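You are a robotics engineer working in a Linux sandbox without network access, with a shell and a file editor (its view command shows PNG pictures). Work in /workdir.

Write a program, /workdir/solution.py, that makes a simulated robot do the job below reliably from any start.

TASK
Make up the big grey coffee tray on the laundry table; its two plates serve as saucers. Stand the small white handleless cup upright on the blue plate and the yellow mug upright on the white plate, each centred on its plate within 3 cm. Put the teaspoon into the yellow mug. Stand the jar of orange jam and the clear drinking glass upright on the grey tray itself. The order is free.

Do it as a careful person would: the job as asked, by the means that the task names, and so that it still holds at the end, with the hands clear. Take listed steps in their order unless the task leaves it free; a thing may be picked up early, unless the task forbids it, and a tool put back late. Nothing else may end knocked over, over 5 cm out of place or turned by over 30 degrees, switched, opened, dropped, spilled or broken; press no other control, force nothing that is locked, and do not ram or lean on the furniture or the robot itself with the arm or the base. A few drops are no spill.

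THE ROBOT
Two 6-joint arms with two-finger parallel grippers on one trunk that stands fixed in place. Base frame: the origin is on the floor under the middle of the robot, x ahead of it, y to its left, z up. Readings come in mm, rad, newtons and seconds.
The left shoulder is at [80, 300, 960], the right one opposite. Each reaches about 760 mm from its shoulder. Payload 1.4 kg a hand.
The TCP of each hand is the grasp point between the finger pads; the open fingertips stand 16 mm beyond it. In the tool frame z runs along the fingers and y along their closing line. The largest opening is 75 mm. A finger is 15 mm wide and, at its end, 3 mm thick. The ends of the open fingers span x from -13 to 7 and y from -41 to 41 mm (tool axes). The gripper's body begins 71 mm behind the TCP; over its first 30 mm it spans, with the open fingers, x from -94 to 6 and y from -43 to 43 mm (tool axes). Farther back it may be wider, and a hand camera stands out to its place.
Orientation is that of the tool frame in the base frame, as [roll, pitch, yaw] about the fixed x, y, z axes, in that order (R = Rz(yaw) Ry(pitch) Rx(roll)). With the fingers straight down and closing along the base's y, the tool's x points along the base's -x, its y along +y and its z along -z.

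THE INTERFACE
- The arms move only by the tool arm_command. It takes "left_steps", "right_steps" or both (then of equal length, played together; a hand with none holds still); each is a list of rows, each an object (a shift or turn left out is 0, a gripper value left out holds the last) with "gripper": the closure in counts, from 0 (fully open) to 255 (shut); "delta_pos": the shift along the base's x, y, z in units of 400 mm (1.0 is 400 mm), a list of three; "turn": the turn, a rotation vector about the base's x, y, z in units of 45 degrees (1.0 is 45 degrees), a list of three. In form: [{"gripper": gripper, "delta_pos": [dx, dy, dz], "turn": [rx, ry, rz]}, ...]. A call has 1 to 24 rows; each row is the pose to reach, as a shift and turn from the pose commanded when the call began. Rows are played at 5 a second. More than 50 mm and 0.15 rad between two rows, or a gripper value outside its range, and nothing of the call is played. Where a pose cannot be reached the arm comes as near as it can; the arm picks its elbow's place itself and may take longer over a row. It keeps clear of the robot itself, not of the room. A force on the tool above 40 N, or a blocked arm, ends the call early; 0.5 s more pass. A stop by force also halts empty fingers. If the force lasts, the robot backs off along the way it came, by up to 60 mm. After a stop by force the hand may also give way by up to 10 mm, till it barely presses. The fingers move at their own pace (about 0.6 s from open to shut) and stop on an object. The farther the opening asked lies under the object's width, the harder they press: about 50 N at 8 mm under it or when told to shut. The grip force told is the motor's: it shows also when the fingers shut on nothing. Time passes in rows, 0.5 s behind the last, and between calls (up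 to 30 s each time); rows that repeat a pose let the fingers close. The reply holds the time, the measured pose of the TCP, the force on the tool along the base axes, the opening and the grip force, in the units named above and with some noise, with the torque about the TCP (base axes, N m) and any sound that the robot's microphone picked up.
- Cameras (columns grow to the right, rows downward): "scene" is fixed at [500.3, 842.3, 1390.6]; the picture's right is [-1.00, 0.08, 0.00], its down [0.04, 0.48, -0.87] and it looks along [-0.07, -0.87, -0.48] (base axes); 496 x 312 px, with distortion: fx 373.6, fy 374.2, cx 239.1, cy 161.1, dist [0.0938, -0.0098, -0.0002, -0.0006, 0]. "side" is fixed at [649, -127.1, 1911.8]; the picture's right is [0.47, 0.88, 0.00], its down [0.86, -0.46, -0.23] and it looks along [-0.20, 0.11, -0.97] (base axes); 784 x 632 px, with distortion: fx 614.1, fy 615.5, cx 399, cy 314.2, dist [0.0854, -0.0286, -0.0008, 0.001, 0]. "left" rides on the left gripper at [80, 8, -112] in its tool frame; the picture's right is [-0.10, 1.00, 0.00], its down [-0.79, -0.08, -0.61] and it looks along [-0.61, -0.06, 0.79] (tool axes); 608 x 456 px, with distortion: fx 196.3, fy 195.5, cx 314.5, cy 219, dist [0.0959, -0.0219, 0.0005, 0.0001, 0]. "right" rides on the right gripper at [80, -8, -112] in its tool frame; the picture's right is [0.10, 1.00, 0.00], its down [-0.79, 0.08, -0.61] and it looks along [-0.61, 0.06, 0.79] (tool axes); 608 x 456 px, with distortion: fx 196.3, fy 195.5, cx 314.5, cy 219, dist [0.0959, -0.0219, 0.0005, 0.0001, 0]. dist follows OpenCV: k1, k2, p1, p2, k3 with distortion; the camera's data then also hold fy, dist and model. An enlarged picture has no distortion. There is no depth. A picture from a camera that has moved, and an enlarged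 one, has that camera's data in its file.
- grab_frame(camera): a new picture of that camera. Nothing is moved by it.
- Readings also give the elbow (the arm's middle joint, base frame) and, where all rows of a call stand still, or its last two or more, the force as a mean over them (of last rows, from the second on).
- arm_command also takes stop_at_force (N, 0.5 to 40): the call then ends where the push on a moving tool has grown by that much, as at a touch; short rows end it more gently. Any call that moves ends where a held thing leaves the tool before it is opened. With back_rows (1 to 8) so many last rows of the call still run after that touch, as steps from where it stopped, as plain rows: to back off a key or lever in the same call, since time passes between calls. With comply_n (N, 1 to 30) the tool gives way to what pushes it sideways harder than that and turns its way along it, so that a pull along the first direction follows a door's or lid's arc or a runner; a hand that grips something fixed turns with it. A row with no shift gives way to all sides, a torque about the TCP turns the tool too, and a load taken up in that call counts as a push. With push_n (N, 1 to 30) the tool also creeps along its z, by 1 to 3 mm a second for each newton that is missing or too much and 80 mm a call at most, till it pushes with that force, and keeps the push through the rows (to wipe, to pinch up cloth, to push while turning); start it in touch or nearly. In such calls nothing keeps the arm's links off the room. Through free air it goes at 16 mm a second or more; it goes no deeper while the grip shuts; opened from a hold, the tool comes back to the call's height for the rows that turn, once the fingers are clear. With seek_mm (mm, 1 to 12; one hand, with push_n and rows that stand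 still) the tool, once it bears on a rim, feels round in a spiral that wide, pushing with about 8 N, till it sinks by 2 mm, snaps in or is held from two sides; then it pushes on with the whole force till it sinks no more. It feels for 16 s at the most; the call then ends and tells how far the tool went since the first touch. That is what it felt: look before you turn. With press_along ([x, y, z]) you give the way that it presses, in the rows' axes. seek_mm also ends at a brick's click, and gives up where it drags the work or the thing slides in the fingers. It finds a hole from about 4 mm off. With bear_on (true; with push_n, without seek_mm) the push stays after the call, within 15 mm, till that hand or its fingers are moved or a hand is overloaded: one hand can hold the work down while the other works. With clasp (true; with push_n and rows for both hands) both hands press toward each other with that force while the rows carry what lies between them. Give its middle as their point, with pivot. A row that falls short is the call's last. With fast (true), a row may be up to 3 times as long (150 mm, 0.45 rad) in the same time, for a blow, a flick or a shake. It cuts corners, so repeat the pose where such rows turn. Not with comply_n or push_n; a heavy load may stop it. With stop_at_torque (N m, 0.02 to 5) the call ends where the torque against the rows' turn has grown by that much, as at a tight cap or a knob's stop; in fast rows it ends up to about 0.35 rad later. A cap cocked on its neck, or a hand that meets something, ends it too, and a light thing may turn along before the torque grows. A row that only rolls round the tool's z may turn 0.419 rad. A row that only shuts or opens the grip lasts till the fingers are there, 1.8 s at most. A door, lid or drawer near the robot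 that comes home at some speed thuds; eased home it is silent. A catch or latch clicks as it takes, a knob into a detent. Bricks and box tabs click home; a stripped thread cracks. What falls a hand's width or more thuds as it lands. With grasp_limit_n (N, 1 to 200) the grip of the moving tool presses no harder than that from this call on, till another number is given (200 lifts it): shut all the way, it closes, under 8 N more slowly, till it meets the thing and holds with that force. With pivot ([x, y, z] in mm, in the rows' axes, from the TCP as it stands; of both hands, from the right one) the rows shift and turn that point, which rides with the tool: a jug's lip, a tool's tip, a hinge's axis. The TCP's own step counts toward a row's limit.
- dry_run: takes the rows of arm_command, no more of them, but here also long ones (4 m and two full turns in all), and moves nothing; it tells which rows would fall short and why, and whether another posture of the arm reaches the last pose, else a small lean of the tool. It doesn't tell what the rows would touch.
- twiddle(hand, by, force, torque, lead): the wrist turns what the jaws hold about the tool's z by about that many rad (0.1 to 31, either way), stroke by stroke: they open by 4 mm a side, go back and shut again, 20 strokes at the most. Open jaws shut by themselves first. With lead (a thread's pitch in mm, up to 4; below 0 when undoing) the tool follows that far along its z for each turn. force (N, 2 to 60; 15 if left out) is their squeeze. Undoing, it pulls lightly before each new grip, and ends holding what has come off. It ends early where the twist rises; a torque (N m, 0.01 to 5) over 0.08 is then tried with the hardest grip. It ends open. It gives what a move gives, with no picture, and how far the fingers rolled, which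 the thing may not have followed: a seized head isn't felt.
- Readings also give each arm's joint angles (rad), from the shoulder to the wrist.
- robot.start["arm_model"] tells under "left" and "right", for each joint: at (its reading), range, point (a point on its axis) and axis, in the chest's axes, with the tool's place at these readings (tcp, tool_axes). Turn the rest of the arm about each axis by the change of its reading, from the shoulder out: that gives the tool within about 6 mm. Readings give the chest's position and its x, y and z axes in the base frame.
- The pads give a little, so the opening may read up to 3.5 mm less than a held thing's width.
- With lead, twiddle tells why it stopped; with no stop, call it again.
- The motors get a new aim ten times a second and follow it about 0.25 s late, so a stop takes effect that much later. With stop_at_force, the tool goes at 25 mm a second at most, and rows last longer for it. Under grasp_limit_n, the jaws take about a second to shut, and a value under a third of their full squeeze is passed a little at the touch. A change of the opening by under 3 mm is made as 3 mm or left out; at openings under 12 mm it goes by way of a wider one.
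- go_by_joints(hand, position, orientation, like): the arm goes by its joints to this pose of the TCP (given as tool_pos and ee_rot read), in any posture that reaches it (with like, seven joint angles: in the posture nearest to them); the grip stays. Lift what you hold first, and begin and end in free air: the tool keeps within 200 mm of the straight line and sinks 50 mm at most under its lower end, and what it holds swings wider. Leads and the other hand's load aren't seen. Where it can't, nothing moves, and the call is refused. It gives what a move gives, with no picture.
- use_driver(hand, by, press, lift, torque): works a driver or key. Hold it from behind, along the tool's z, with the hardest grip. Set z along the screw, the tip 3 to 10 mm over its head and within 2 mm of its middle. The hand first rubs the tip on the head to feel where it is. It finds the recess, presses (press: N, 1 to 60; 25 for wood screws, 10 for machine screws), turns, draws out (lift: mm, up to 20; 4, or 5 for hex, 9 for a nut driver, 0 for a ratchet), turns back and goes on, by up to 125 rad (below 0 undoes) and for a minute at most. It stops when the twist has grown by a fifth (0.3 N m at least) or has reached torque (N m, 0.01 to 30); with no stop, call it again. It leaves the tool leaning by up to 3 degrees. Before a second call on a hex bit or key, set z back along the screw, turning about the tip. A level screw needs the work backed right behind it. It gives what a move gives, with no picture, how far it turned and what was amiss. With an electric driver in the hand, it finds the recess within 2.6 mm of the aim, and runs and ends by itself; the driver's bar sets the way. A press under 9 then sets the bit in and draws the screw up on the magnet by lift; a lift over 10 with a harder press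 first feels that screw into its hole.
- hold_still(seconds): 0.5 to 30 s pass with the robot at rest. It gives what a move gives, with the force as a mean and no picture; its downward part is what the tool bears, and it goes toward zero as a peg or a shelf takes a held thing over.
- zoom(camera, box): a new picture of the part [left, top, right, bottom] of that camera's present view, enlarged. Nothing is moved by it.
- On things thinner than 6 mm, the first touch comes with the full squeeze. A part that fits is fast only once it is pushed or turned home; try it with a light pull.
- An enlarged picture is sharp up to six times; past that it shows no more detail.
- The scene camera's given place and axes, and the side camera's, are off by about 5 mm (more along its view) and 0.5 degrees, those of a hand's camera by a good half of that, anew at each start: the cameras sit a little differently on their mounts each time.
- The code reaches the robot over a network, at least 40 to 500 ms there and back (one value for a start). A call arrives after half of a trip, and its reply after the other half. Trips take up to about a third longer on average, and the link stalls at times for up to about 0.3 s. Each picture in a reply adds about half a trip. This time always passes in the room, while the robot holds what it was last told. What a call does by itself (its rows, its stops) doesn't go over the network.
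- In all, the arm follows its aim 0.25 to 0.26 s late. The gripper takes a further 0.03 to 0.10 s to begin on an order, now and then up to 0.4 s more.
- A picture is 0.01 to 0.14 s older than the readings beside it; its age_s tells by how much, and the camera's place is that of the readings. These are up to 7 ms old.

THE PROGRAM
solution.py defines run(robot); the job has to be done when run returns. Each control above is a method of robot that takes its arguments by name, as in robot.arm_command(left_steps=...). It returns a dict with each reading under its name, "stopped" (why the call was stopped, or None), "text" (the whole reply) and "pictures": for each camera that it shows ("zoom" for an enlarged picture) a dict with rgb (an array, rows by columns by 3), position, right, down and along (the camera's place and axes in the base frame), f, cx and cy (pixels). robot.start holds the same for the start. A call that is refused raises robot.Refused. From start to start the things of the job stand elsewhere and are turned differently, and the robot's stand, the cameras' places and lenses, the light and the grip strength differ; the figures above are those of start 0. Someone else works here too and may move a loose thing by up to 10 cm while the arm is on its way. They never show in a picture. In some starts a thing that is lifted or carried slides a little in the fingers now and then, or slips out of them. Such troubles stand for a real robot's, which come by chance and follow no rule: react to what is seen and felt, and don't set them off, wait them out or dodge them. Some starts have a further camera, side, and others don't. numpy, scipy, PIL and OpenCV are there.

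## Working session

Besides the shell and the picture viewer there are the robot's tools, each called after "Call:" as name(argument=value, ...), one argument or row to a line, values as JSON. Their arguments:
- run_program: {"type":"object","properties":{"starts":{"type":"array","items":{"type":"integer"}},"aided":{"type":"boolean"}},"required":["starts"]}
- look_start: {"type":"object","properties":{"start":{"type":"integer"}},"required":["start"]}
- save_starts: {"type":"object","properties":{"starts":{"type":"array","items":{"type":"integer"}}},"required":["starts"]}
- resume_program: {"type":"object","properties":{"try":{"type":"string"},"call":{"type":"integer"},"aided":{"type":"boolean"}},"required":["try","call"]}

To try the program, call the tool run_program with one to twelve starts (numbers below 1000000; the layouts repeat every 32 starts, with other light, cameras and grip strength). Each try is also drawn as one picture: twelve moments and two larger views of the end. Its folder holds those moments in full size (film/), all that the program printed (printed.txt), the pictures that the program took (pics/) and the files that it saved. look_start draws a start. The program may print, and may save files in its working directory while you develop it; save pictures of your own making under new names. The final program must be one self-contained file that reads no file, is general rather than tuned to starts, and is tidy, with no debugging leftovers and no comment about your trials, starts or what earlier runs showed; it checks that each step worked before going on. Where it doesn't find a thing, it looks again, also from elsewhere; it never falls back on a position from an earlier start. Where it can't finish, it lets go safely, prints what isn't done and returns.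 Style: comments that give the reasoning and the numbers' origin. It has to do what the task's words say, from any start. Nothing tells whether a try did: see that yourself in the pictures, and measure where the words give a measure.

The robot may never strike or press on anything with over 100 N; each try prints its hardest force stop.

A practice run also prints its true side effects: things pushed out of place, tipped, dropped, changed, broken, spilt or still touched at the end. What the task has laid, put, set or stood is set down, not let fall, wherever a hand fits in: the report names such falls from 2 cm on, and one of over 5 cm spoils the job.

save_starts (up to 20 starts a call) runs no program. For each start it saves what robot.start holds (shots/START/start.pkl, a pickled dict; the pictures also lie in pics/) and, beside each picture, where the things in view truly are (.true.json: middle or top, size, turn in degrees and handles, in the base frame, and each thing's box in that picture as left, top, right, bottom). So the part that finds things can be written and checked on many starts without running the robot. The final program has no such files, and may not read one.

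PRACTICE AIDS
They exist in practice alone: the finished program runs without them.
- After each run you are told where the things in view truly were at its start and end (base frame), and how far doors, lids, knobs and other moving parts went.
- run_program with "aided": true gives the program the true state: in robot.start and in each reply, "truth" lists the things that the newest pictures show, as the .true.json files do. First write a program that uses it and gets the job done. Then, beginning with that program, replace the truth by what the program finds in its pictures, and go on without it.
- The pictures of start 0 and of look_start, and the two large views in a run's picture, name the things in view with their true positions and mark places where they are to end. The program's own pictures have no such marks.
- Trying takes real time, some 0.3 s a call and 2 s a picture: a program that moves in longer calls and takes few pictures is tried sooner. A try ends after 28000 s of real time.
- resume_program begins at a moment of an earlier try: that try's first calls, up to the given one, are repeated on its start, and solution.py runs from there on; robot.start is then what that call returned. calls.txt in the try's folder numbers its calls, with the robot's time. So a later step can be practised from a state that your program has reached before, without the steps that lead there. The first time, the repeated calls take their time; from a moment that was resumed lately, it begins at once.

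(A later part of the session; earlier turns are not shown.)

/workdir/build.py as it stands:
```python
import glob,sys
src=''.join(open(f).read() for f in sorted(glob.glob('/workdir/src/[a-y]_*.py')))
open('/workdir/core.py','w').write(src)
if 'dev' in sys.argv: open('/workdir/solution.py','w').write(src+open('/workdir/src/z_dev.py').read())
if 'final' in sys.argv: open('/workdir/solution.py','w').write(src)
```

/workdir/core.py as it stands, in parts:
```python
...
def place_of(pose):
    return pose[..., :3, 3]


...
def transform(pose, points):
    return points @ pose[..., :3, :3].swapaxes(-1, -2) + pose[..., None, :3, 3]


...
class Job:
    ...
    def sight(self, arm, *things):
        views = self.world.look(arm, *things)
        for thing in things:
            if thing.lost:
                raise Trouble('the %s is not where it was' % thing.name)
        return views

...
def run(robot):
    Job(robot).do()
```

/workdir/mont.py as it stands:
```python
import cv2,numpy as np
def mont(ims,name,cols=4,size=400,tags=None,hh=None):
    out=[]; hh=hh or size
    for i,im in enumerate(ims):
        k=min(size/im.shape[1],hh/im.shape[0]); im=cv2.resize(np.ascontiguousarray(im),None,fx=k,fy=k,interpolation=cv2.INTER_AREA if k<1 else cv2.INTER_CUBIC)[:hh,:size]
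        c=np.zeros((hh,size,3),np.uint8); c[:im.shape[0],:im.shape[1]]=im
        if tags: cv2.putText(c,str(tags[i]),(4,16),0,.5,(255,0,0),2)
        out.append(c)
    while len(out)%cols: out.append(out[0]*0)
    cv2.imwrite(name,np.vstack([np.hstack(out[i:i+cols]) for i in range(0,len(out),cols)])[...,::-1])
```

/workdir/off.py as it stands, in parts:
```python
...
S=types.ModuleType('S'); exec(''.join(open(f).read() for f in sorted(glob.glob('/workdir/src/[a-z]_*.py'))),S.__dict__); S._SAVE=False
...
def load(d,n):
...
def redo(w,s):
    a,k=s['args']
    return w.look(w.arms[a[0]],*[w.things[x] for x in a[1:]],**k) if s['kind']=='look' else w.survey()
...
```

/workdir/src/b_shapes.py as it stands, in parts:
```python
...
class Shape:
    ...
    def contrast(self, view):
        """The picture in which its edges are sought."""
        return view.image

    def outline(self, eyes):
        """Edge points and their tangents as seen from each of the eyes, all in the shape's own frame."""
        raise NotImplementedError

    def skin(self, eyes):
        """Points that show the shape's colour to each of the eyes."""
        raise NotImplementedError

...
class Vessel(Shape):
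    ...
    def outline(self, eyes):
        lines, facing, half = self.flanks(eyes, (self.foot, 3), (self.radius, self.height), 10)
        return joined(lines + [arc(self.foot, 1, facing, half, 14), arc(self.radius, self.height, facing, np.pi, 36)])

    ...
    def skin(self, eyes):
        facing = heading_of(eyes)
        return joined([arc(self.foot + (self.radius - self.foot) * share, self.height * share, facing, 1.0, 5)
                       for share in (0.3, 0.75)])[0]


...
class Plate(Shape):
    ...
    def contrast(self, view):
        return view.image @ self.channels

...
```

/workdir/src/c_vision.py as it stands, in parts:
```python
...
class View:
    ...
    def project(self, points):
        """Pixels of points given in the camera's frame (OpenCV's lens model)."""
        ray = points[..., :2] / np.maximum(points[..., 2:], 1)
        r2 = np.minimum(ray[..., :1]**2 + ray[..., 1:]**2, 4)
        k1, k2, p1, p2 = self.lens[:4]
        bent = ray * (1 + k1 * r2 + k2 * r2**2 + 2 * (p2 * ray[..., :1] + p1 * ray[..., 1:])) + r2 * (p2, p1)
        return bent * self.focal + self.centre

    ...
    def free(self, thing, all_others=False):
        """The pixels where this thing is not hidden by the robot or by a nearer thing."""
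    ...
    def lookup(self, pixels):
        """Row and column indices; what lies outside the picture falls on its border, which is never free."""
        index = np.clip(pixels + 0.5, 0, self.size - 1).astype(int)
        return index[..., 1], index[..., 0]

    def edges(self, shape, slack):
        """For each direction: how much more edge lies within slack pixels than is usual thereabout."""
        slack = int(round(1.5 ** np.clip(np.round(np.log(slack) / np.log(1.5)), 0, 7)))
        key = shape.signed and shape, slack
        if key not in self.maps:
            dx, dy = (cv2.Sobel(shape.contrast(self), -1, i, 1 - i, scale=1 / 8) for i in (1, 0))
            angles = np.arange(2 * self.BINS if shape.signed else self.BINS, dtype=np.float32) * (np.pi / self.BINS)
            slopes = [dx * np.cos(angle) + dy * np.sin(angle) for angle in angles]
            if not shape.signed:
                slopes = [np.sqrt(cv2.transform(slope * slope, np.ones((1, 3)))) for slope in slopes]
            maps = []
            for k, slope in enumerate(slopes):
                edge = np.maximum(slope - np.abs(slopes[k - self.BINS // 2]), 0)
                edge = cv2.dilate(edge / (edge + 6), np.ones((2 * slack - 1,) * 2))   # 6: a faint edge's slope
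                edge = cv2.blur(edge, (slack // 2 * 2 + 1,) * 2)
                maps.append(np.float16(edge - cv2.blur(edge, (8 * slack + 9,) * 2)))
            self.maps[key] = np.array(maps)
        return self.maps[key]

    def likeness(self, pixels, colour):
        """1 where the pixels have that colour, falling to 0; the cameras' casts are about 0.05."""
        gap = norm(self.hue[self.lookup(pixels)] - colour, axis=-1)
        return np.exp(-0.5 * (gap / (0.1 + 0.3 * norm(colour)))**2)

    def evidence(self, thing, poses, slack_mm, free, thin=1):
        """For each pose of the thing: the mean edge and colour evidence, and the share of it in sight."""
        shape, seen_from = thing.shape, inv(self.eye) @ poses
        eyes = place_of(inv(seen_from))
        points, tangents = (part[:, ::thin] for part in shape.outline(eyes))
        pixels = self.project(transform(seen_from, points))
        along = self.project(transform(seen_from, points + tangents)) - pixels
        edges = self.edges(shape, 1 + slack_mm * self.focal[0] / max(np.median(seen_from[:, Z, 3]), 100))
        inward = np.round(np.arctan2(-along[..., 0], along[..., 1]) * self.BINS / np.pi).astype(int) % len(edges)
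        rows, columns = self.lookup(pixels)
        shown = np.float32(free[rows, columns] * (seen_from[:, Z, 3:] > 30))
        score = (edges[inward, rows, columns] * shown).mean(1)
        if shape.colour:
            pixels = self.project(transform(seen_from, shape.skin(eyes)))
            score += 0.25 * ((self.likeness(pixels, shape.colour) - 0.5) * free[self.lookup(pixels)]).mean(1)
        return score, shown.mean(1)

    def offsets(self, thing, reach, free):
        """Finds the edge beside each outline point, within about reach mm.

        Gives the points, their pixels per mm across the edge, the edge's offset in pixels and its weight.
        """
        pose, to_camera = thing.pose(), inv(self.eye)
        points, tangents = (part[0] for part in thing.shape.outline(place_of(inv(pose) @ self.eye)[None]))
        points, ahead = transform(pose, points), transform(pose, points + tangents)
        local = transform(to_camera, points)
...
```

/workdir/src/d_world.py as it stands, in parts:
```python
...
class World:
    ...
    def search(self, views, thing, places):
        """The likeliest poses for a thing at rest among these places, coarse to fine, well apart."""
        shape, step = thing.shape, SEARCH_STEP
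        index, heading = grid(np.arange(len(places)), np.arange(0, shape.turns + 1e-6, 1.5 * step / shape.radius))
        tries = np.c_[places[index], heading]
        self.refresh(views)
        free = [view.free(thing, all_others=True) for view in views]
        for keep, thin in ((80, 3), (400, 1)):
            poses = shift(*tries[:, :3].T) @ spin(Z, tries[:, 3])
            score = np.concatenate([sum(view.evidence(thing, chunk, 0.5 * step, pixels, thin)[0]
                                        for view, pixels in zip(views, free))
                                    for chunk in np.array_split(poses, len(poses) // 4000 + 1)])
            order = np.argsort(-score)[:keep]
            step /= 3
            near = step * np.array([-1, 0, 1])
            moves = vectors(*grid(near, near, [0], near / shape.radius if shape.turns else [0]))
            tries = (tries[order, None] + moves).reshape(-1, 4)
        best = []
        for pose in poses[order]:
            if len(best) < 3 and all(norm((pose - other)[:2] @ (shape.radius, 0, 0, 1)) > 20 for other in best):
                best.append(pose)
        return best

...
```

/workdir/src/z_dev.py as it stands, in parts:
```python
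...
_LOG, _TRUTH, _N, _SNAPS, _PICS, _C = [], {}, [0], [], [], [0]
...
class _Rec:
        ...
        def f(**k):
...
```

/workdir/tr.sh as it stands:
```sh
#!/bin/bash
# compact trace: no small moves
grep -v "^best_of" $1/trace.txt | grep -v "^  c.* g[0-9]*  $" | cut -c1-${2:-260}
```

Call:
run_program(
  starts=[2,3,4,5,6,7],
  aided=true,
)

```text
start 2: the program did not end by itself; ended at 17 s after 20 calls; force stops 0; side effects: none; picture: runs/014_start2/film.png
truly, at the start (base frame, mm): small cup middle [469.0, -483.0, 899.0], turned 88.0 degrees; plate middle [530.0, -216.0, 875.0], turned 90.0 degrees; mug middle [488.0, 376.0, 901.0], turned 90.0 degrees; plate middle [530.0, -4.0, 875.0], turned 90.0 degrees; teaspoon middle [350.0, -110.0, 871.0], turned 90.0 degrees; apricot jam jar middle [347.0, 199.0, 911.0], turned 132.0 degrees; drip tray top [470.0, -110.0, 864.0], turned 90.0 degrees; drinking glass middle [471.0, 238.0, 913.0], turned -51.0 degrees; lid middle [347.0, 199.0, 959.0], turned 132.0 degrees; denim patch middle [633.0, 302.0, 861.0], its own corners [[573.0, 388.0, 862.0], [562.0, 230.0, 862.0], [689.0, 218.0, 863.0], [700.0, 376.0, 861.0]], 100% lying open; coin middle [600.0, -520.0, 861.0], turned 90.0 degrees; brass bangle middle [620.0, 445.0, 870.0], turned 90.0 degrees; rolled sports sock pair middle [612.0, -397.0, 883.0]; notions tray middle [620.0, 470.0, 880.0], turned -90.0 degrees; thread drawer middle [523.0, 490.0, 668.0], slid to 0.0 (shut 0.0, open 368.0); peg drawer middle [523.0, -650.0, 668.0], slid to 0.0 (shut 0.0, open 368.0)
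truly, at the end (base frame, mm): small cup middle [469.0, -483.0, 899.0], turned 88.0 degrees; plate middle [530.0, -216.0, 875.0], turned 90.0 degrees; mug middle [488.0, 376.0, 901.0], turned 90.0 degrees; plate middle [530.0, -4.0, 875.0], turned 90.0 degrees; teaspoon middle [350.0, -110.0, 871.0], turned 90.0 degrees; apricot jam jar middle [347.0, 199.0, 911.0], turned 132.0 degrees; drip tray top [470.0, -110.0, 864.0], turned 90.0 degrees; drinking glass middle [471.0, 238.0, 913.0], turned -51.0 degrees; lid middle [347.0, 199.0, 959.0], turned 132.0 degrees; drip tray middle [470.0, -110.0, 869.0], turned 90.0 degrees
truly, parts that move: thread drawer slides from 0 (shut) to 368 (open) mm: 0 at the start, 0 to 0 on the way, 0 at the end; peg drawer slides from 0 (shut) to 368 (open) mm: 0 at the start, 0 to 0 on the way, 0 at the end

start 3: the program ran to its end; ended at 276 s after 193 calls; force stops 0; side effects: none; picture: runs/014_start3/film.png
truly, at the start (base frame, mm): small cup middle [431.0, -396.0, 899.0], turned -41.0 degrees; plate middle [580.0, -166.0, 875.0], turned 90.0 degrees; mug middle [495.0, 385.0, 901.0], turned 90.0 degrees; plate middle [580.0, 46.0, 875.0], turned 90.0 degrees; teaspoon middle [400.0, -60.0, 871.0], turned 90.0 degrees; apricot jam jar middle [401.0, 257.0, 911.0], turned -3.0 degrees; drip tray top [520.0, -60.0, 864.0], turned 90.0 degrees; drinking glass middle [508.0, 245.0, 913.0], turned 8.0 degrees; lid middle [401.0, 257.0, 959.0], turned -3.0 degrees; coin middle [650.0, -470.0, 861.0], turned 90.0 degrees; rolled sports sock pair middle [662.0, -347.0, 883.0]; thread drawer middle [573.0, 540.0, 668.0], slid to 0.0 (shut 0.0, open 368.0); denim patch middle [683.0, 352.0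, 861.0], its own corners [[623.0, 438.0, 862.0], [612.0, 280.0, 862.0], [739.0, 268.0, 863.0], [750.0, 426.0, 861.0]], 100% lying open; peg drawer middle [573.0, -600.0, 668.0], slid to 0.0 (shut 0.0, open 368.0); brass bangle middle [670.0, 495.0, 870.0], turned 90.0 degrees; notions tray middle [670.0, 520.0, 880.0], turned -90.0 degrees
truly, at the end (base frame, mm): small cup middle [582.0, -165.0, 908.0], turned -39.0 degrees; plate middle [580.0, -166.0, 875.0], turned 90.0 degrees; mug middle [586.0, 64.0, 910.0], turned 72.0 degrees; plate middle [580.0, 46.0, 875.0], turned 90.0 degrees; teaspoon middle [593.0, 52.0, 930.0], turned -167.0 degrees; apricot jam jar middle [409.0, -23.0, 915.0], turned -35.0 degrees; drip tray top [520.0, -60.0, 864.0], turned 90.0 degrees; drinking glass middle [410.0, 94.0, 917.0], turned -20.0 degrees; lid middle [409.0, -23.0, 963.0], turned -35.0 degrees; drip tray middle [520.0, -60.0, 869.0], turned 90.0 degrees
truly, parts that move: thread drawer slides from 0 (shut) to 368 (open) mm: 0 at the start, 0 to 0 on the way, 0 at the end; peg drawer slides from 0 (shut) to 368 (open) mm: 0 at the start, 0 to 0 on the way, 0 at the end; bobbin winder slider slides from 0 (shut) to 30 (open) mm: 0 at the start, 0 to 0 on the way, 0 at the end; button press lever turns from -55 (shut) to 0 (open) degrees: -55 at the start, -55 to -55 on the way, -55 at the end; ultrasonic start button slides from 0 (shut) to 4 (open) mm: -0 at the start, -0 to -0 on the way, -0 at the end; ultrasonic cleaner lid turns from 0 (shut) to 100 (open) degrees: -0 at the start, -0 to -0 on the way, -0 at the end
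[]

start 4: the program ran to its end; ended at 343 s after 245 calls; force stops 0; side effects: none; picture: runs/014_start4/film.png
truly, at the start (base frame, mm): small cup middle [589.0, -445.0, 899.0], turned -34.0 degrees; plate middle [630.0, -166.0, 875.0], turned 90.0 degrees; mug middle [603.0, 364.0, 901.0], turned 90.0 degrees; plate middle [630.0, 46.0, 875.0], turned 90.0 degrees; teaspoon middle [450.0, -60.0, 871.0], turned 90.0 degrees; apricot jam jar middle [415.0, 272.0, 911.0], turned 29.0 degrees; drip tray top [570.0, -60.0, 864.0], turned 90.0 degrees; drinking glass middle [594.0, 242.0, 913.0], turned -104.0 degrees; lid middle [415.0, 272.0, 959.0], turned 29.0 degrees; coin middle [700.0, -470.0, 861.0], turned 90.0 degrees; brass bangle middle [720.0, 495.0, 870.0], turned 90.0 degrees; thread drawer middle [623.0, 540.0, 668.0], slid to 0.0 (shut 0.0, open 368.0); peg drawer middle [623.0, -600.0, 668.0], slid to 0.0 (shut 0.0, open 368.0); notions tray middle [720.0, 520.0, 880.0], turned -90.0 degrees; denim patch middle [733.0, 352.0, 861.0], its own corners [[673.0, 438.0, 862.0], [662.0, 280.0, 862.0], [789.0, 268.0, 863.0], [800.0, 426.0, 861.0]], 100% lying open; rolled sports sock pair middle [712.0, -347.0, 883.0]
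truly, at the end (base frame, mm): small cup middle [635.0, -165.0, 908.0], turned -1.0 degrees; plate middle [630.0, -166.0, 875.0], turned 90.0 degrees; mug middle [630.0, 60.0, 910.0], turned 102.0 degrees; plate middle [630.0, 46.0, 875.0], turned 90.0 degrees; teaspoon middle [656.0, 56.0, 938.0], turned -152.0 degrees; apricot jam jar middle [459.0, -24.0, 915.0], turned -9.0 degrees; drip tray top [570.0, -60.0, 864.0], turned 90.0 degrees; drinking glass middle [461.0, 96.0, 917.0], turned -130.0 degrees; lid middle [459.0, -24.0, 963.0], turned -9.0 degrees
truly, parts that move: thread drawer slides from 0 (shut) to 368 (open) mm: 0 at the start, 0 to 0 on the way, 0 at the end; peg drawer slides from 0 (shut) to 368 (open) mm: 0 at the start, 0 to 0 on the way, 0 at the end; bobbin winder slider slides from 0 (shut) to 30 (open) mm: 0 at the start, 0 to 0 on the way, 0 at the end; button press lever turns from -55 (shut) to 0 (open) degrees: -55 at the start, -55 to -55 on the way, -55 at the end; ultrasonic start button slides from 0 (shut) to 4 (open) mm: -0 at the start, -0 to -0 on the way, -0 at the end; ultrasonic cleaner lid turns from 0 (shut) to 100 (open) degrees: -0 at the start, -0 to -0 on the way, -0 at the end
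the left arm stopped: stopped in row 5 (left hand): the held thing left the tool; the commanded pose is now the measured one
[]

start 5: the program ran to its end; ended at 312 s after 206 calls; force stops 0; side effects: none; picture: runs/014_start5/film.png
truly, at the start (base frame, mm): small cup middle [531.0, -415.0, 899.0], turned 85.0 degrees; plate middle [630.0, -166.0, 875.0], turned 90.0 degrees; mug middle [492.0, 410.0, 901.0], turned 90.0 degrees; plate middle [630.0, 46.0, 875.0], turned 90.0 degrees; teaspoon middle [450.0, -60.0, 871.0], turned 90.0 degrees; apricot jam jar middle [464.0, 232.0, 911.0], turned -63.0 degrees; drip tray top [570.0, -60.0, 864.0], turned 90.0 degrees; drinking glass middle [570.0, 220.0, 913.0], turned 90.0 degrees; lid middle [464.0, 232.0, 959.0], turned -63.0 degrees; coin middle [700.0, -470.0, 861.0], turned 90.0 degrees; peg drawer middle [623.0, -600.0, 668.0], slid to 0.0 (shut 0.0, open 368.0); rolled sports sock pair middle [712.0, -347.0, 883.0]; denim patch middle [733.0, 352.0, 861.0], its own corners [[673.0, 438.0, 862.0], [662.0, 280.0, 862.0], [789.0, 268.0, 863.0], [800.0, 426.0, 861.0]], 100% lying open; drip tray middle [570.0, -60.0, 869.0], turned 90.0 degrees
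truly, at the end (base frame, mm): small cup middle [633.0, -165.0, 908.0], turned 133.0 degrees; plate middle [630.0, -166.0, 875.0], turned 90.0 degrees; mug middle [647.0, 57.0, 910.0], turned 44.0 degrees; plate middle [630.0, 46.0, 875.0], turned 90.0 degrees; teaspoon middle [654.0, 52.0, 935.0], turned -159.0 degrees; apricot jam jar middle [460.0, -25.0, 915.0], turned -93.0 degrees; drip tray top [570.0, -60.0, 864.0], turned 90.0 degrees; drinking glass middle [463.0, 93.0, 917.0], turned 62.0 degrees; lid middle [460.0, -25.0, 963.0], turned -93.0 degrees
truly, parts that move: peg drawer slides from 0 (shut) to 368 (open) mm: 0 at the start, 0 to 0 on the way, 0 at the end; bobbin winder slider slides from 0 (shut) to 30 (open) mm: 0 at the start, 0 to 0 on the way, 0 at the end; thread drawer slides from 0 (shut) to 368 (open) mm: 0 at the start, 0 to 0 on the way, 0 at the end; ultrasonic start button slides from 0 (shut) to 4 (open) mm: -0 at the start, -0 to -0 on the way, -0 at the end; ultrasonic cleaner lid turns from 0 (shut) to 100 (open) degrees: -0 at the start, -0 to -0 on the way, -0 at the end; button press lever turns from -55 (shut) to 0 (open) degrees: -55 at the start, -55 to -55 on the way, -55 at the end
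[]

start 6: the program ran to its end; ended at 280 s after 217 calls; force stops 0; side effects: none; picture: runs/014_start6/film.png
truly, at the start (base frame, mm): small cup middle [424.0, -417.0, 899.0], turned 158.0 degrees; plate middle [580.0, -216.0, 875.0], turned 90.0 degrees; mug middle [554.0, 446.0, 901.0], turned 90.0 degrees; plate middle [580.0, -4.0, 875.0], turned 90.0 degrees; teaspoon middle [400.0, -110.0, 871.0], turned 90.0 degrees; apricot jam jar middle [372.0, 253.0, 911.0], turned 26.0 degrees; drip tray top [520.0, -110.0, 864.0], turned 90.0 degrees; drinking glass middle [500.0, 222.0, 913.0], turned -35.0 degrees; lid middle [372.0, 253.0, 959.0], turned 26.0 degrees; brass bangle middle [670.0, 445.0, 870.0], turned 90.0 degrees; notions tray middle [670.0, 470.0, 880.0], turned -90.0 degrees; thread drawer middle [573.0, 490.0, 668.0], slid to 0.0 (shut 0.0, open 368.0); denim patch middle [683.0, 302.0, 861.0], its own corners [[623.0, 388.0, 862.0], [612.0, 230.0, 862.0], [739.0, 218.0, 863.0], [750.0, 376.0, 861.0]], 100% lying open; steel bobbin middle [670.0, 590.0, 869.0], turned -90.0 degrees; steel bobbin middle [670.0, 630.0, 869.0], turned -90.0 degrees; coin middle [650.0, -520.0, 861.0], turned 90.0 degrees
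truly, at the end (base frame, mm): small cup middle [582.0, -215.0, 908.0], turned -167.0 degrees; plate middle [580.0, -216.0, 875.0], turned 90.0 degrees; mug middle [599.0, 3.0, 910.0], turned 37.0 degrees; plate middle [580.0, -4.0, 875.0], turned 90.0 degrees; teaspoon middle [607.0, 2.0, 937.0], turned -154.0 degrees; apricot jam jar middle [411.0, -75.0, 915.0], turned -6.0 degrees; drip tray top [520.0, -110.0, 864.0], turned 90.0 degrees; drinking glass middle [412.0, 45.0, 917.0], turned -60.0 degrees; lid middle [411.0, -75.0, 963.0], turned -6.0 degrees; drip tray middle [520.0, -110.0, 869.0], turned 90.0 degrees
truly, parts that move: thread drawer slides from 0 (shut) to 368 (open) mm: 0 at the start, 0 to 0 on the way, 0 at the end; bobbin winder slider slides from 0 (shut) to 30 (open) mm: 0 at the start, 0 to 0 on the way, 0 at the end; ultrasonic start button slides from 0 (shut) to 4 (open) mm: -0 at the start, -0 to -0 on the way, -0 at the end; button press lever turns from -55 (shut) to 0 (open) degrees: -55 at the start, -55 to -55 on the way, -55 at the end; ultrasonic cleaner lid turns from 0 (shut) to 100 (open) degrees: -0 at the start, -0 to -0 on the way, -0 at the end
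[]

start 7: the program did not end by itself; ended at 18 s after 20 calls; force stops 0; side effects: none; picture: runs/014_start7/film.png
truly, at the start (base frame, mm): small cup middle [566.0, -401.0, 899.0], turned 158.0 degrees; plate middle [630.0, -166.0, 875.0], turned 90.0 degrees; mug middle [519.0, 413.0, 901.0], turned 90.0 degrees; plate middle [630.0, 46.0, 875.0], turned 90.0 degrees; teaspoon middle [450.0, -60.0, 871.0], turned 90.0 degrees; apricot jam jar middle [413.0, 253.0, 911.0], turned -111.0 degrees; drip tray top [570.0, -60.0, 864.0], turned 90.0 degrees; drinking glass middle [559.0, 233.0, 913.0], turned 171.0 degrees; lid middle [413.0, 253.0, 959.0], turned -111.0 degrees; brass bangle middle [720.0, 495.0, 870.0], turned 90.0 degrees; coin middle [700.0, -470.0, 861.0], turned 90.0 degrees; thread drawer middle [623.0, 540.0, 668.0], slid to 0.0 (shut 0.0, open 368.0); denim patch middle [733.0, 352.0, 861.0], its own corners [[673.0, 438.0, 862.0], [662.0, 280.0, 862.0], [789.0, 268.0, 863.0], [800.0, 426.0, 861.0]], 100% lying open; notions tray middle [720.0, 520.0, 880.0], turned -90.0 degrees; peg drawer middle [623.0, -600.0, 668.0], slid to 0.0 (shut 0.0, open 368.0); rolled sports sock pair middle [712.0, -347.0, 883.0]
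truly, at the end (base frame, mm): small cup middle [566.0, -401.0, 899.0], turned 158.0 degrees; plate middle [630.0, -166.0, 875.0], turned 90.0 degrees; mug middle [519.0, 413.0, 901.0], turned 90.0 degrees; plate middle [630.0, 46.0, 875.0], turned 90.0 degrees; teaspoon middle [450.0, -60.0, 871.0], turned 90.0 degrees; apricot jam jar middle [413.0, 253.0, 911.0], turned -111.0 degrees; drip tray top [570.0, -60.0, 864.0], turned 90.0 degrees; drinking glass middle [559.0, 233.0, 913.0], turned 171.0 degrees; lid middle [413.0, 253.0, 959.0], turned -111.0 degrees
truly, parts that move: thread drawer slides from 0 (shut) to 368 (open) mm: 0 at the start, 0 to 0 on the way, 0 at the end; peg drawer slides from 0 (shut) to 368 (open) mm: 0 at the start, 0 to 0 on the way, 0 at the end
```

```bash
cd /workdir; tail -3 runs/014_start2/printed.txt runs/014_start7/printed.txt; tail -3 runs/014_start2/calls.txt; dmesg 2>/dev/null | tail -5; cat > t_mem.py <<'E'
from off import *
import resource
w,views,s=load('runs/014_start3',0); del views
print('base',resource.getrusage(0).ru_maxrss//1024); t=time.process_time()
redo(w,s); print('peak MB',resource.getrusage(0).ru_maxrss//1024,time.process_time()-t); print(S._LOG[-1])
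E
python3 t_mem.py; ./tr.sh runs/014_start4 280 | grep -B8 -A16 TROUBLE
```

```text
18 16.1 s zoom
19 16.3 s zoom
20 16.5 s zoom
base 203
peak MB 1140 35.178492489
look#0 None n=14: blue 1.05; white 1.19; tray 1.02; mug 1.12[3,-1,0]; jar 1.11[3,0,2]; cup 0.85[0,0,0]; glass 1.24[3,0,0]; spoon 1.15[2,1,0]
look#23 left n=1: blue 1.04; white 1.38; tray 1.05; mug 1.10[-2,1,0]; jar 1.24[2,0,2]; cup 0.80[3,0,0]; glass 0.64[3,0,0]
look#24 left n=1: blue 1.05; white 1.39; tray 1.05; mug 1.43[-2,1,0]; jar 1.28[2,0,2]; cup 0.82[3,0,0]; glass 0.53[3,0,0]
look#25 left n=5: blue 1.03; white 1.22; tray 0.89; mug 0.94[-2,1,0]; jar 1.30[2,1,2]; cup 0.92[2,1,0]; glass 1.06[2,0,0]
miss [0.4  0.76 2.5 ]
width jar 60.0
look#26 left n=1: blue 1.04; white 1.41; tray 1.06; jar 1.32[3,1,1] HELD tilt 1.2(1) at [50.0, 0.0, 94.0]; cup 0.82[2,1,0]; glass 0.09[2,0,0]
put [463.13 -24.16 864.  ] 1.0
  c151 t224 l rows20 [50.5, -285.3, 18.4] pos[445.4, 232.6, 1062.6] F[0.4, -0.3, 0.5] w0.0 g40 stopped in row 5 (left hand): the held thing left the tool; the commanded pose is now the measured one 
TROUBLE the left arm stopped: stopped in row 5 (left hand): the held thing left the tool; the commanded pose is now the measured one
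look#27 None n=14: blue 1.02; white 1.22; tray 0.92; mug 0.89[-2,1,0]; jar 1.19[2,1,2]; cup 0.99[3,0,0]; glass 1.14[2,1,0]; spoon 1.17[2,0,0]
plan right jar 1 60 60 0.34 0.34
plan left jar 1 30 -4 1.0 1.0
look#28 left n=1: blue 1.07; white 1.32; tray 1.02; mug 1.12[-2,1,0]; jar 1.21[2,1,2]; cup 0.80[2,0,0]; glass 0.81[2,1,0]
look#29 left n=1: blue 1.07; white 1.32; tray 1.02; mug 1.42[-2,1,0]; jar 1.20[2,1,2]; cup 0.81[2,0,0]; glass 0.63[2,1,0]
look#30 left n=5: blue 1.03; white 1.22; tray 0.91; mug 0.97[-2,1,0]; jar 1.21[2,1,2]; cup 0.89[2,0,0]; glass 0.99[2,1,0]
miss [-1.79  1.11 -0.49]
width jar 59.4
look#31 left n=5: blue 1.01; white 1.23; tray 0.89; mug 1.06[-2,1,0]; jar 1.26[3,1,1] HELD tilt 1.3(1) at [48.0, -0.0, 90.0]; cup 0.84[2,0,0]; glass 1.04[2,1,0]
put [462.56 -24.08 864.  ] 1.0
look#32 left n=1: white 1.15; tray 1.11; mug 1.13[-2,1,0]; jar 1.39[3,0,1] HELD tilt 0.4(0) at [47.0, -1.0, 91.0]; cup 0.77[2,0,0]; spoon 1.04[2,0,0]
touch -0.41
look#33 left n=1: white 1.14; tray 1.08; mug 1.14[-2,1,0]; jar 1.34[4,0,0] HELD tilt 0.5(0) at [47.0, -0.0, 92.0]; cup 1.00[2,0,0]; spoon 1.04[2,0,0]
stands [ 0.13 -0.25 -0.75]
look#34 left n=1: blue 1.06; white 1.14; tray 1.09; mug 1.10[-2,1,0]; jar 1.29[3,1,2]; cup 1.09[2,0,0]; spoon 1.03[2,1,0]
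plan right glass 1 15 -52 -1.21 -1.21tail: option used in invalid context -- 3
```

```bash
cd /workdir && for s in 2 7; do echo "[$(cat runs/014_start$s/printed.txt | tail -n 3)]"; done; python3 - <<'E'
p='/workdir/src/c_vision.py'; s=open(p).read()
a=s.index('    def edges(self'); b=s.index('    def likeness(self')
s=s[:a]+'''    def edge_maps(self, shape, slack, low, high):
        """For each direction, in a part of the picture: how much more edge than usual lies within slack pixels."""
        layer = shape.contrast(self)[low[0]:high[0], low[1]:high[1]]
        dx, dy = (cv2.Sobel(layer, -1, i, 1 - i, scale=1 / 8) for i in (1, 0))
        angles = np.arange(2 * self.BINS if shape.signed else self.BINS, dtype=np.float32) * (np.pi / self.BINS)
        slopes = (dx * np.cos(angle) + dy * np.sin(angle) for angle in angles)
        slopes = [slope if shape.signed else np.sqrt(cv2.transform(slope * slope, np.ones((1, 3)))) for slope in slopes]
        maps = []
        for k, slope in enumerate(slopes):
            edge = np.maximum(slope - np.abs(slopes[k - self.BINS // 2]), 0)
            edge = cv2.dilate(edge / (edge + 6), np.ones((2 * slack - 1,) * 2))   # 6: a faint edge's slope
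            edge = cv2.blur(edge, (slack // 2 * 2 + 1,) * 2)
            maps.append(np.int8(127 * (edge - cv2.blur(edge, (8 * slack + 9,) * 2))))
        return np.array(maps)

    def edges(self, shape, slack, directions, rows, columns):
        """The edge maps' values at these pixels; each shape's latest maps are kept for its next question."""
        slack = int(round(1.5 ** np.clip(np.round(np.log(slack) / np.log(1.5)), 0, 7)))
        first, last = np.array([rows.min(), columns.min()]), np.array([rows.max(), columns.max()])
        known_slack, low, high, maps = self.maps.get(shape, (None,) * 4)
        if known_slack != slack or (first < low).any() or (last >= high).any():
            low, high = np.maximum(first - 6 * slack - 10, 0), last + 6 * slack + 10
            maps = self.edge_maps(shape, slack, low, high)
            self.maps[shape] = slack, low, high, maps
        return maps[directions % len(maps), rows - low[0], columns - low[1]] / np.float32(127)

'''+s[b:]
a=s.index('    def evidence(self'); b=s.index('    def offsets(self')
s=s[:a]+'''    def marks(self, shape, seen_from, free, thin):
        """For poses in the camera's frame: the outline's directions and pixels, which show, and the colour evidence."""
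        eyes = -(place_of(seen_from)[:, None] @ seen_from[:, :3, :3])[:, 0]
        points, tangents = (part[:, ::thin] for part in shape.outline(eyes))
        pixels = self.project(transform(seen_from, points))
        along = self.project(transform(seen_from, points + tangents)) - pixels
        inward = np.int8(np.round(np.arctan2(-along[..., 0], along[..., 1]) * self.BINS / np.pi))
        rows, columns = self.lookup(pixels)
        colour = np.zeros(len(eyes))
        if shape.colour:
            pixels = self.project(transform(seen_from, shape.skin(eyes)))
            colour = 0.25 * ((self.likeness(pixels, shape.colour) - 0.5) * free[self.lookup(pixels)]).mean(1)
        return inward, rows, columns, free[rows, columns] > 0, colour

    def evidence(self, thing, poses, slack_mm, free, thin=1):
        """For each pose of the thing: the mean edge and colour evidence, and the share of its outline in sight."""
        shape, to_camera, result = thing.shape, inv(self.eye), np.zeros((2, len(poses)))
        origins = transform(to_camera, place_of(poses))
        margin = (shape.radius + shape.height) * self.focal / np.maximum(origins[:, Z:], 1)
        near = np.flatnonzero((origins[:, Z] > 30)
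                              & (np.abs(self.project(origins) - self.size / 2) < self.size / 2 + margin).all(1))
        if len(near):
            parts = [self.marks(shape, to_camera @ poses[chunk], free, thin)
                     for chunk in np.array_split(near, len(near) // 1000 + 1)]
            inward, rows, columns, shown, colour = map(np.concatenate, zip(*parts))
            edges = np.zeros(shown.shape, np.float32)
            if shown.any():
                slack = 1 + slack_mm * self.focal[0] / max(np.median(origins[near, Z]), 100)
                edges[shown] = self.edges(shape, slack, inward[shown], rows[shown], columns[shown])
            result[:, near] = edges.mean(1) + colour, shown.mean(1)
        return result

'''+s[b:]
s=s.replace("self.size - 1).astype(int)\n        return index","self.size - 1).astype(np.int16)\n        return index")
open(p,'w').write(s)
p='/workdir/src/d_world.py'; s=open(p).read()
s=s.replace('''            score = np.concatenate([sum(view.evidence(thing, chunk, 0.5 * step, pixels, thin)[0]
                                        for view, pixels in zip(views, free))
                                    for chunk in np.array_split(poses, len(poses) // 4000 + 1)])
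''','''            score = sum(view.evidence(thing, poses, 0.5 * step, pixels, thin)[0] for view, pixels in zip(views, free))
''')
open(p,'w').write(s)
E
python3 t_mem.py; cat > t_prof.py <<'E'
from off import *
import cProfile,pstats
w,views,s=load('runs/014_start3',0); del views
cProfile.run('redo(w,s)','/tmp/p'); pstats.Stats('/tmp/p').sort_stats('cumtime').print_stats(22)
E
python3 t_prof.py | cut -c1-120 | tail -28
```

```text
[]
[]
base 203
peak MB 464 34.24365418
look#0 None n=14: blue 1.04; white 1.18; tray 1.01; mug 1.10[3,-1,0]; jar 1.10[3,0,2]; cup 0.84[0,0,0]; glass 1.22[3,0,0]; spoon 1.13[2,1,0]
   Ordered by: cumulative time
   List reduced from 320 to 22 due to restriction <22>

   ncalls  tottime  percall  cumtime  percall filename:lineno(function)
        1    0.000    0.000   30.132   30.132 {built-in method builtins.exec}
        1    0.000    0.000   30.132   30.132 <string>:1(<module>)
        1    0.004    0.004   30.132   30.132 /workdir/off.py:31(redo)
        1    0.000    0.000   30.128   30.128 <string>:936(survey)
      730    0.692    0.001   21.418    0.029 <string>:559(evidence)
        5    0.000    0.000   21.021    4.204 <string>:788(find)
     1768    0.023    0.000   20.796    0.012 {built-in method builtins.sum}
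       20    0.080    0.004   19.893    0.995 <string>:767(search)
      210    0.010    0.000   19.302    0.092 <string>:776(<genexpr>)
     3195    1.572    0.000   16.299    0.005 <string>:545(marks)
        9    0.000    0.000   10.941    1.216 <string>:670(best_of)
       45    0.444    0.010    7.433    0.165 <string>:705(fit)
        4    0.000    0.000    7.074    1.768 <string>:825(align)
    32318    5.432    0.000    5.432    0.000 <string>:473(project)
     2406    2.129    0.001    5.082    0.002 <string>:325(outline)
        1    0.000    0.000    4.795    4.795 <string>:801(find_tray)
        5    0.000    0.000    4.794    0.959 <string>:810(attempt)
       15    0.000    0.000    4.667    0.311 <string>:805(add)
       15    0.000    0.000    4.029    0.269 <string>:790(attempt)
      585    0.458    0.001    3.496    0.006 <string>:529(edges)
      249    0.815    0.003    3.002    0.012 <string>:514(edge_maps)
      119    0.036    0.000    2.767    0.023 <string>:696(refresh)
```

```bash
cd /workdir && cat > sm.py <<'E'
import sys,re,glob
for pat in sys.argv[1:]:
  for d in sorted(glob.glob('runs/'+pat)):
    try: L=open(d+'/trace.txt').read().split('\n')
    except FileNotFoundError: print(d,'no trace'); continue
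    out=[]; f=lambda s:'['+','.join('%.0f'%float(x) for x in s.strip('[] ').split())+']'
    for l in L:
        w=l.split()
        if not w: continue
        if w[0]=='miss': m=f(l[5:])
        elif w[0]=='width': out.append('\n  %s miss%s w%s'%(w[1],m,w[2]))
        elif w[0] in('stands','tip'): out.append(w[0]+f(l[len(w[0]):]))
        elif w[0]=='touch': out.append('t%.0f'%float(w[1]))
        elif w[0]=='put': out.append('q%s'%w[-1])
        elif w[0]=='dip': out.append('dip%s'%w[1])
        elif w[0]=='TROUBLE': out.append('\n  !!'+l[8:90])
        elif w[0].startswith('look'):
            for part in l.split(': ',1)[1].split('; '):
                p=part.split()
                if 'HELD' in part or 'LOST' in part: out.append('#%s:%s%s'%(w[0][5:],'' if 'HELD' in part else p[0],p[1]))
        elif w[0]=='cpu' or 'Error' in l: out.append('\n  '+l)
    print(d[5:],' '.join(out))
E
python3 sm.py '014*' | cut -c1-250; grep -B14 -A5 "^TROUBLE" runs/014_start4/trace.txt | grep "^  c" | cut -c1-140
```

```text
runs/014_start2 no trace
014_start3 
  mug miss[-1,0,1] w7.0 #4:1.13[2,0,2] q1.0 #5:1.09[1,-1,1] q0.59 #6:1.14[0,1,1] t2 #7:0.98[1,0,1] stands[3,-1,2] 
  cup miss[-1,1,-0] w5.3 #12:1.05[0,-1,1] q1.0 #13:1.07[-1,0,2] t3 #14:0.87[1,-1,1] stands[-0,1,2] t-0 
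  spoon miss[-1,0,0] w1.5 #19:0.92[1,-2,0] dip0.9 #20:0.74[1,-1,2] #21:0.78[1,-1,2] #22:0.75[1,-2,1] tip[-11,-1,8] 
  jar miss[1,2,0] w60.2 #27:1.26[3,0,2] q1.0 #28:1.26[3,-1,0] t0 #29:1.12[2,-2,0] stands[0,1,-1] 
  glass miss[1,0,1] w4.9 #34:1.04[3,-1,1] q1.0 #35:0.85[1,-1,1] t0 #36:0.83[0,-1,0] stands[1,-2,1] 
  cpu 77 s, calls 193
014_start4 
  mug miss[-1,1,-1] w7.0 #4:1.07[3,1,1] q1.0 #5:1.06[1,1,2] t3 #6:0.87[2,1,2] stands[5,-3,4] 
  cup miss[-2,1,-1] w6.4 #11:1.07[2,3,1] q1.0 #12:1.13[3,2,0] t1 #13:0.87[3,2,0] stands[6,1,1] t-2 
  spoon miss[0,-0,-1] w7.0 #18:1.06[4,2,1] dip0.99 #19:0.91[4,1,0] #20:0.95[3,0,0] #21:1.04[3,1,-2] tip[-4,-3,7] 
  jar miss[0,1,2] w60.0 #26:1.32[3,1,1] q1.0 
  !!the left arm stopped: stopped in row 5 (left hand): the held thing left the tool;  
  jar miss[-2,1,-0] w59.4 #31:1.26[3,1,1] q1.0 #32:1.39[3,0,1] t-0 #33:1.34[4,0,0] stands[0,-0,-1] 
  glass miss[-2,-0,-0] w4.6 #38:0.97[2,1,1] q1.0 #39:1.01[2,0,1] t2 #40:0.87[2,0,1] stands[-0,1,2] 
  cpu 88 s, calls 245
014_start5 
  mug miss[-0,-1,-1] w7.6 #4:1.08[-3,2,2] q1.0 #5:1.12[-3,3,2] t2 #6:0.85[-2,3,2] stands[6,-2,3] 
  cup miss[-2,1,-1] w6.0 #11:1.12[-4,-1,1] q0.77 #12:1.28[-3,-1,0] t3 #13:0.99[-3,-1,0] stands[3,1,1] t1 
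  spoon miss[-1,1,2] w6.7 #18:0.99[-4,0,2] dip0.91 #19:0.77[-3,-2,1] #20:0.67[-1,-1,1] #21:0.82[0,-2,-1] tip[-4,-5,4] 
  jar miss[1,0,-1] w59.8 #26:1.09[-2,-1,2] q1.0 #27:1.37[-2,-2,1] t0 #28:1.16[-1,-1,1] stands[2,-1,-0] 
  glass miss[-1,-1,-2] w5.1 #33:1.05[-2,0,0] q1.0 #34:1.02[-2,-2,1] t0 #35:0.90[-2,-1,1] stands[2,-2,1] 
  cpu 79 s, calls 206
014_start6 
  mug miss[-1,0,-1] w7.1 #4:1.14[3,1,1] q1.0 #5:1.09[3,-2,1] t3 #6:0.89[4,-1,1] stands[5,-3,3] 
  cup miss[1,-0,1] w5.3 #11:1.11[1,-1,0] q1.0 #12:1.21[2,-1,-1] t-1 #13:1.00[2,-2,-1] stands[2,1,0] t-5 
  spoon miss[-1,-0,-5] w6.8 #18:1.14[2,-1,0] dip0.99 #19:0.87[2,-1,-5] #20:0.97[2,-1,-2] #21:0.55[3,1,-2] tip[1,1,7] 
  jar miss[-1,1,-1] w60.5 #26:1.22[1,-2,1] q1.0 #27:1.31[0,-1,2] t1 #28:1.30[2,-1,1] stands[1,-0,-0] 
  glass miss[1,0,-0] w4.7 #33:1.03[1,0,1] q1.0 #34:0.85[2,-5,0] t2 #35:0.92[1,-2,0] stands[1,-2,3] 
  cpu 83 s, calls 217
runs/014_start7 no trace
  c138 t206 l rows2 [1.3, -1.0, -5.5] pos[413.1, 271.4, 1002.3] F[0.1, 1.5, 0.3] w75.1 g0  
  c140 t209 l rows5 [-0.6, -0.3, -29.3] pos[413.6, 270.5, 974.7] F[0.2, 1.0, 1.1] w75.1 g0  
  c141 t210 l rows3 [-1.1, 0.7, -11.5] pos[412.5, 270.8, 961.1] F[1.1, -0.2, 1.0] w75.1 g0  
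  c147 t216 l rows1 G255 pos[412.4, 271.3, 960.8] F[0.5, 0.0, 1.6] w60.0 g58  
  c148 t218 l rows5 [0.2, 0.2, 25.5] pos[396.9, 272.4, 969.2] F[-5.9, -0.1, -9.2] w60.0 g59  
  c149 t220 l rows4 [15.7, -0.9, 17.3] pos[411.4, 271.4, 983.4] F[3.0, -0.6, -3.8] w60.0 g58  
  c151 t224 l rows20 [50.5, -285.3, 18.4] pos[445.4, 232.6, 1062.6] F[0.4, -0.3, 0.5] w0.0 g40 stopped in row 5 (left hand): the held thing 
  c152 t225 l rows1 G0 pos[445.4, 232.5, 1062.6] F[-0.1, 0.6, 0.6] w74.5 g0  
  c153 t228 l rows7 [0.3, -0.4, 44.8] pos[445.5, 232.3, 1106.8] F[-6.7, 1.0, -6.5] w74.5 g0  
  c154 t230 l rows7 [-185.0, 63.6, 37.1] pos[261.6, 294.1, 1146.3] F[0.9, -1.6, 0.8] w74.5 g0  
```

```bash
cd /workdir && python3 build.py dev
```

```text
(no output)
```

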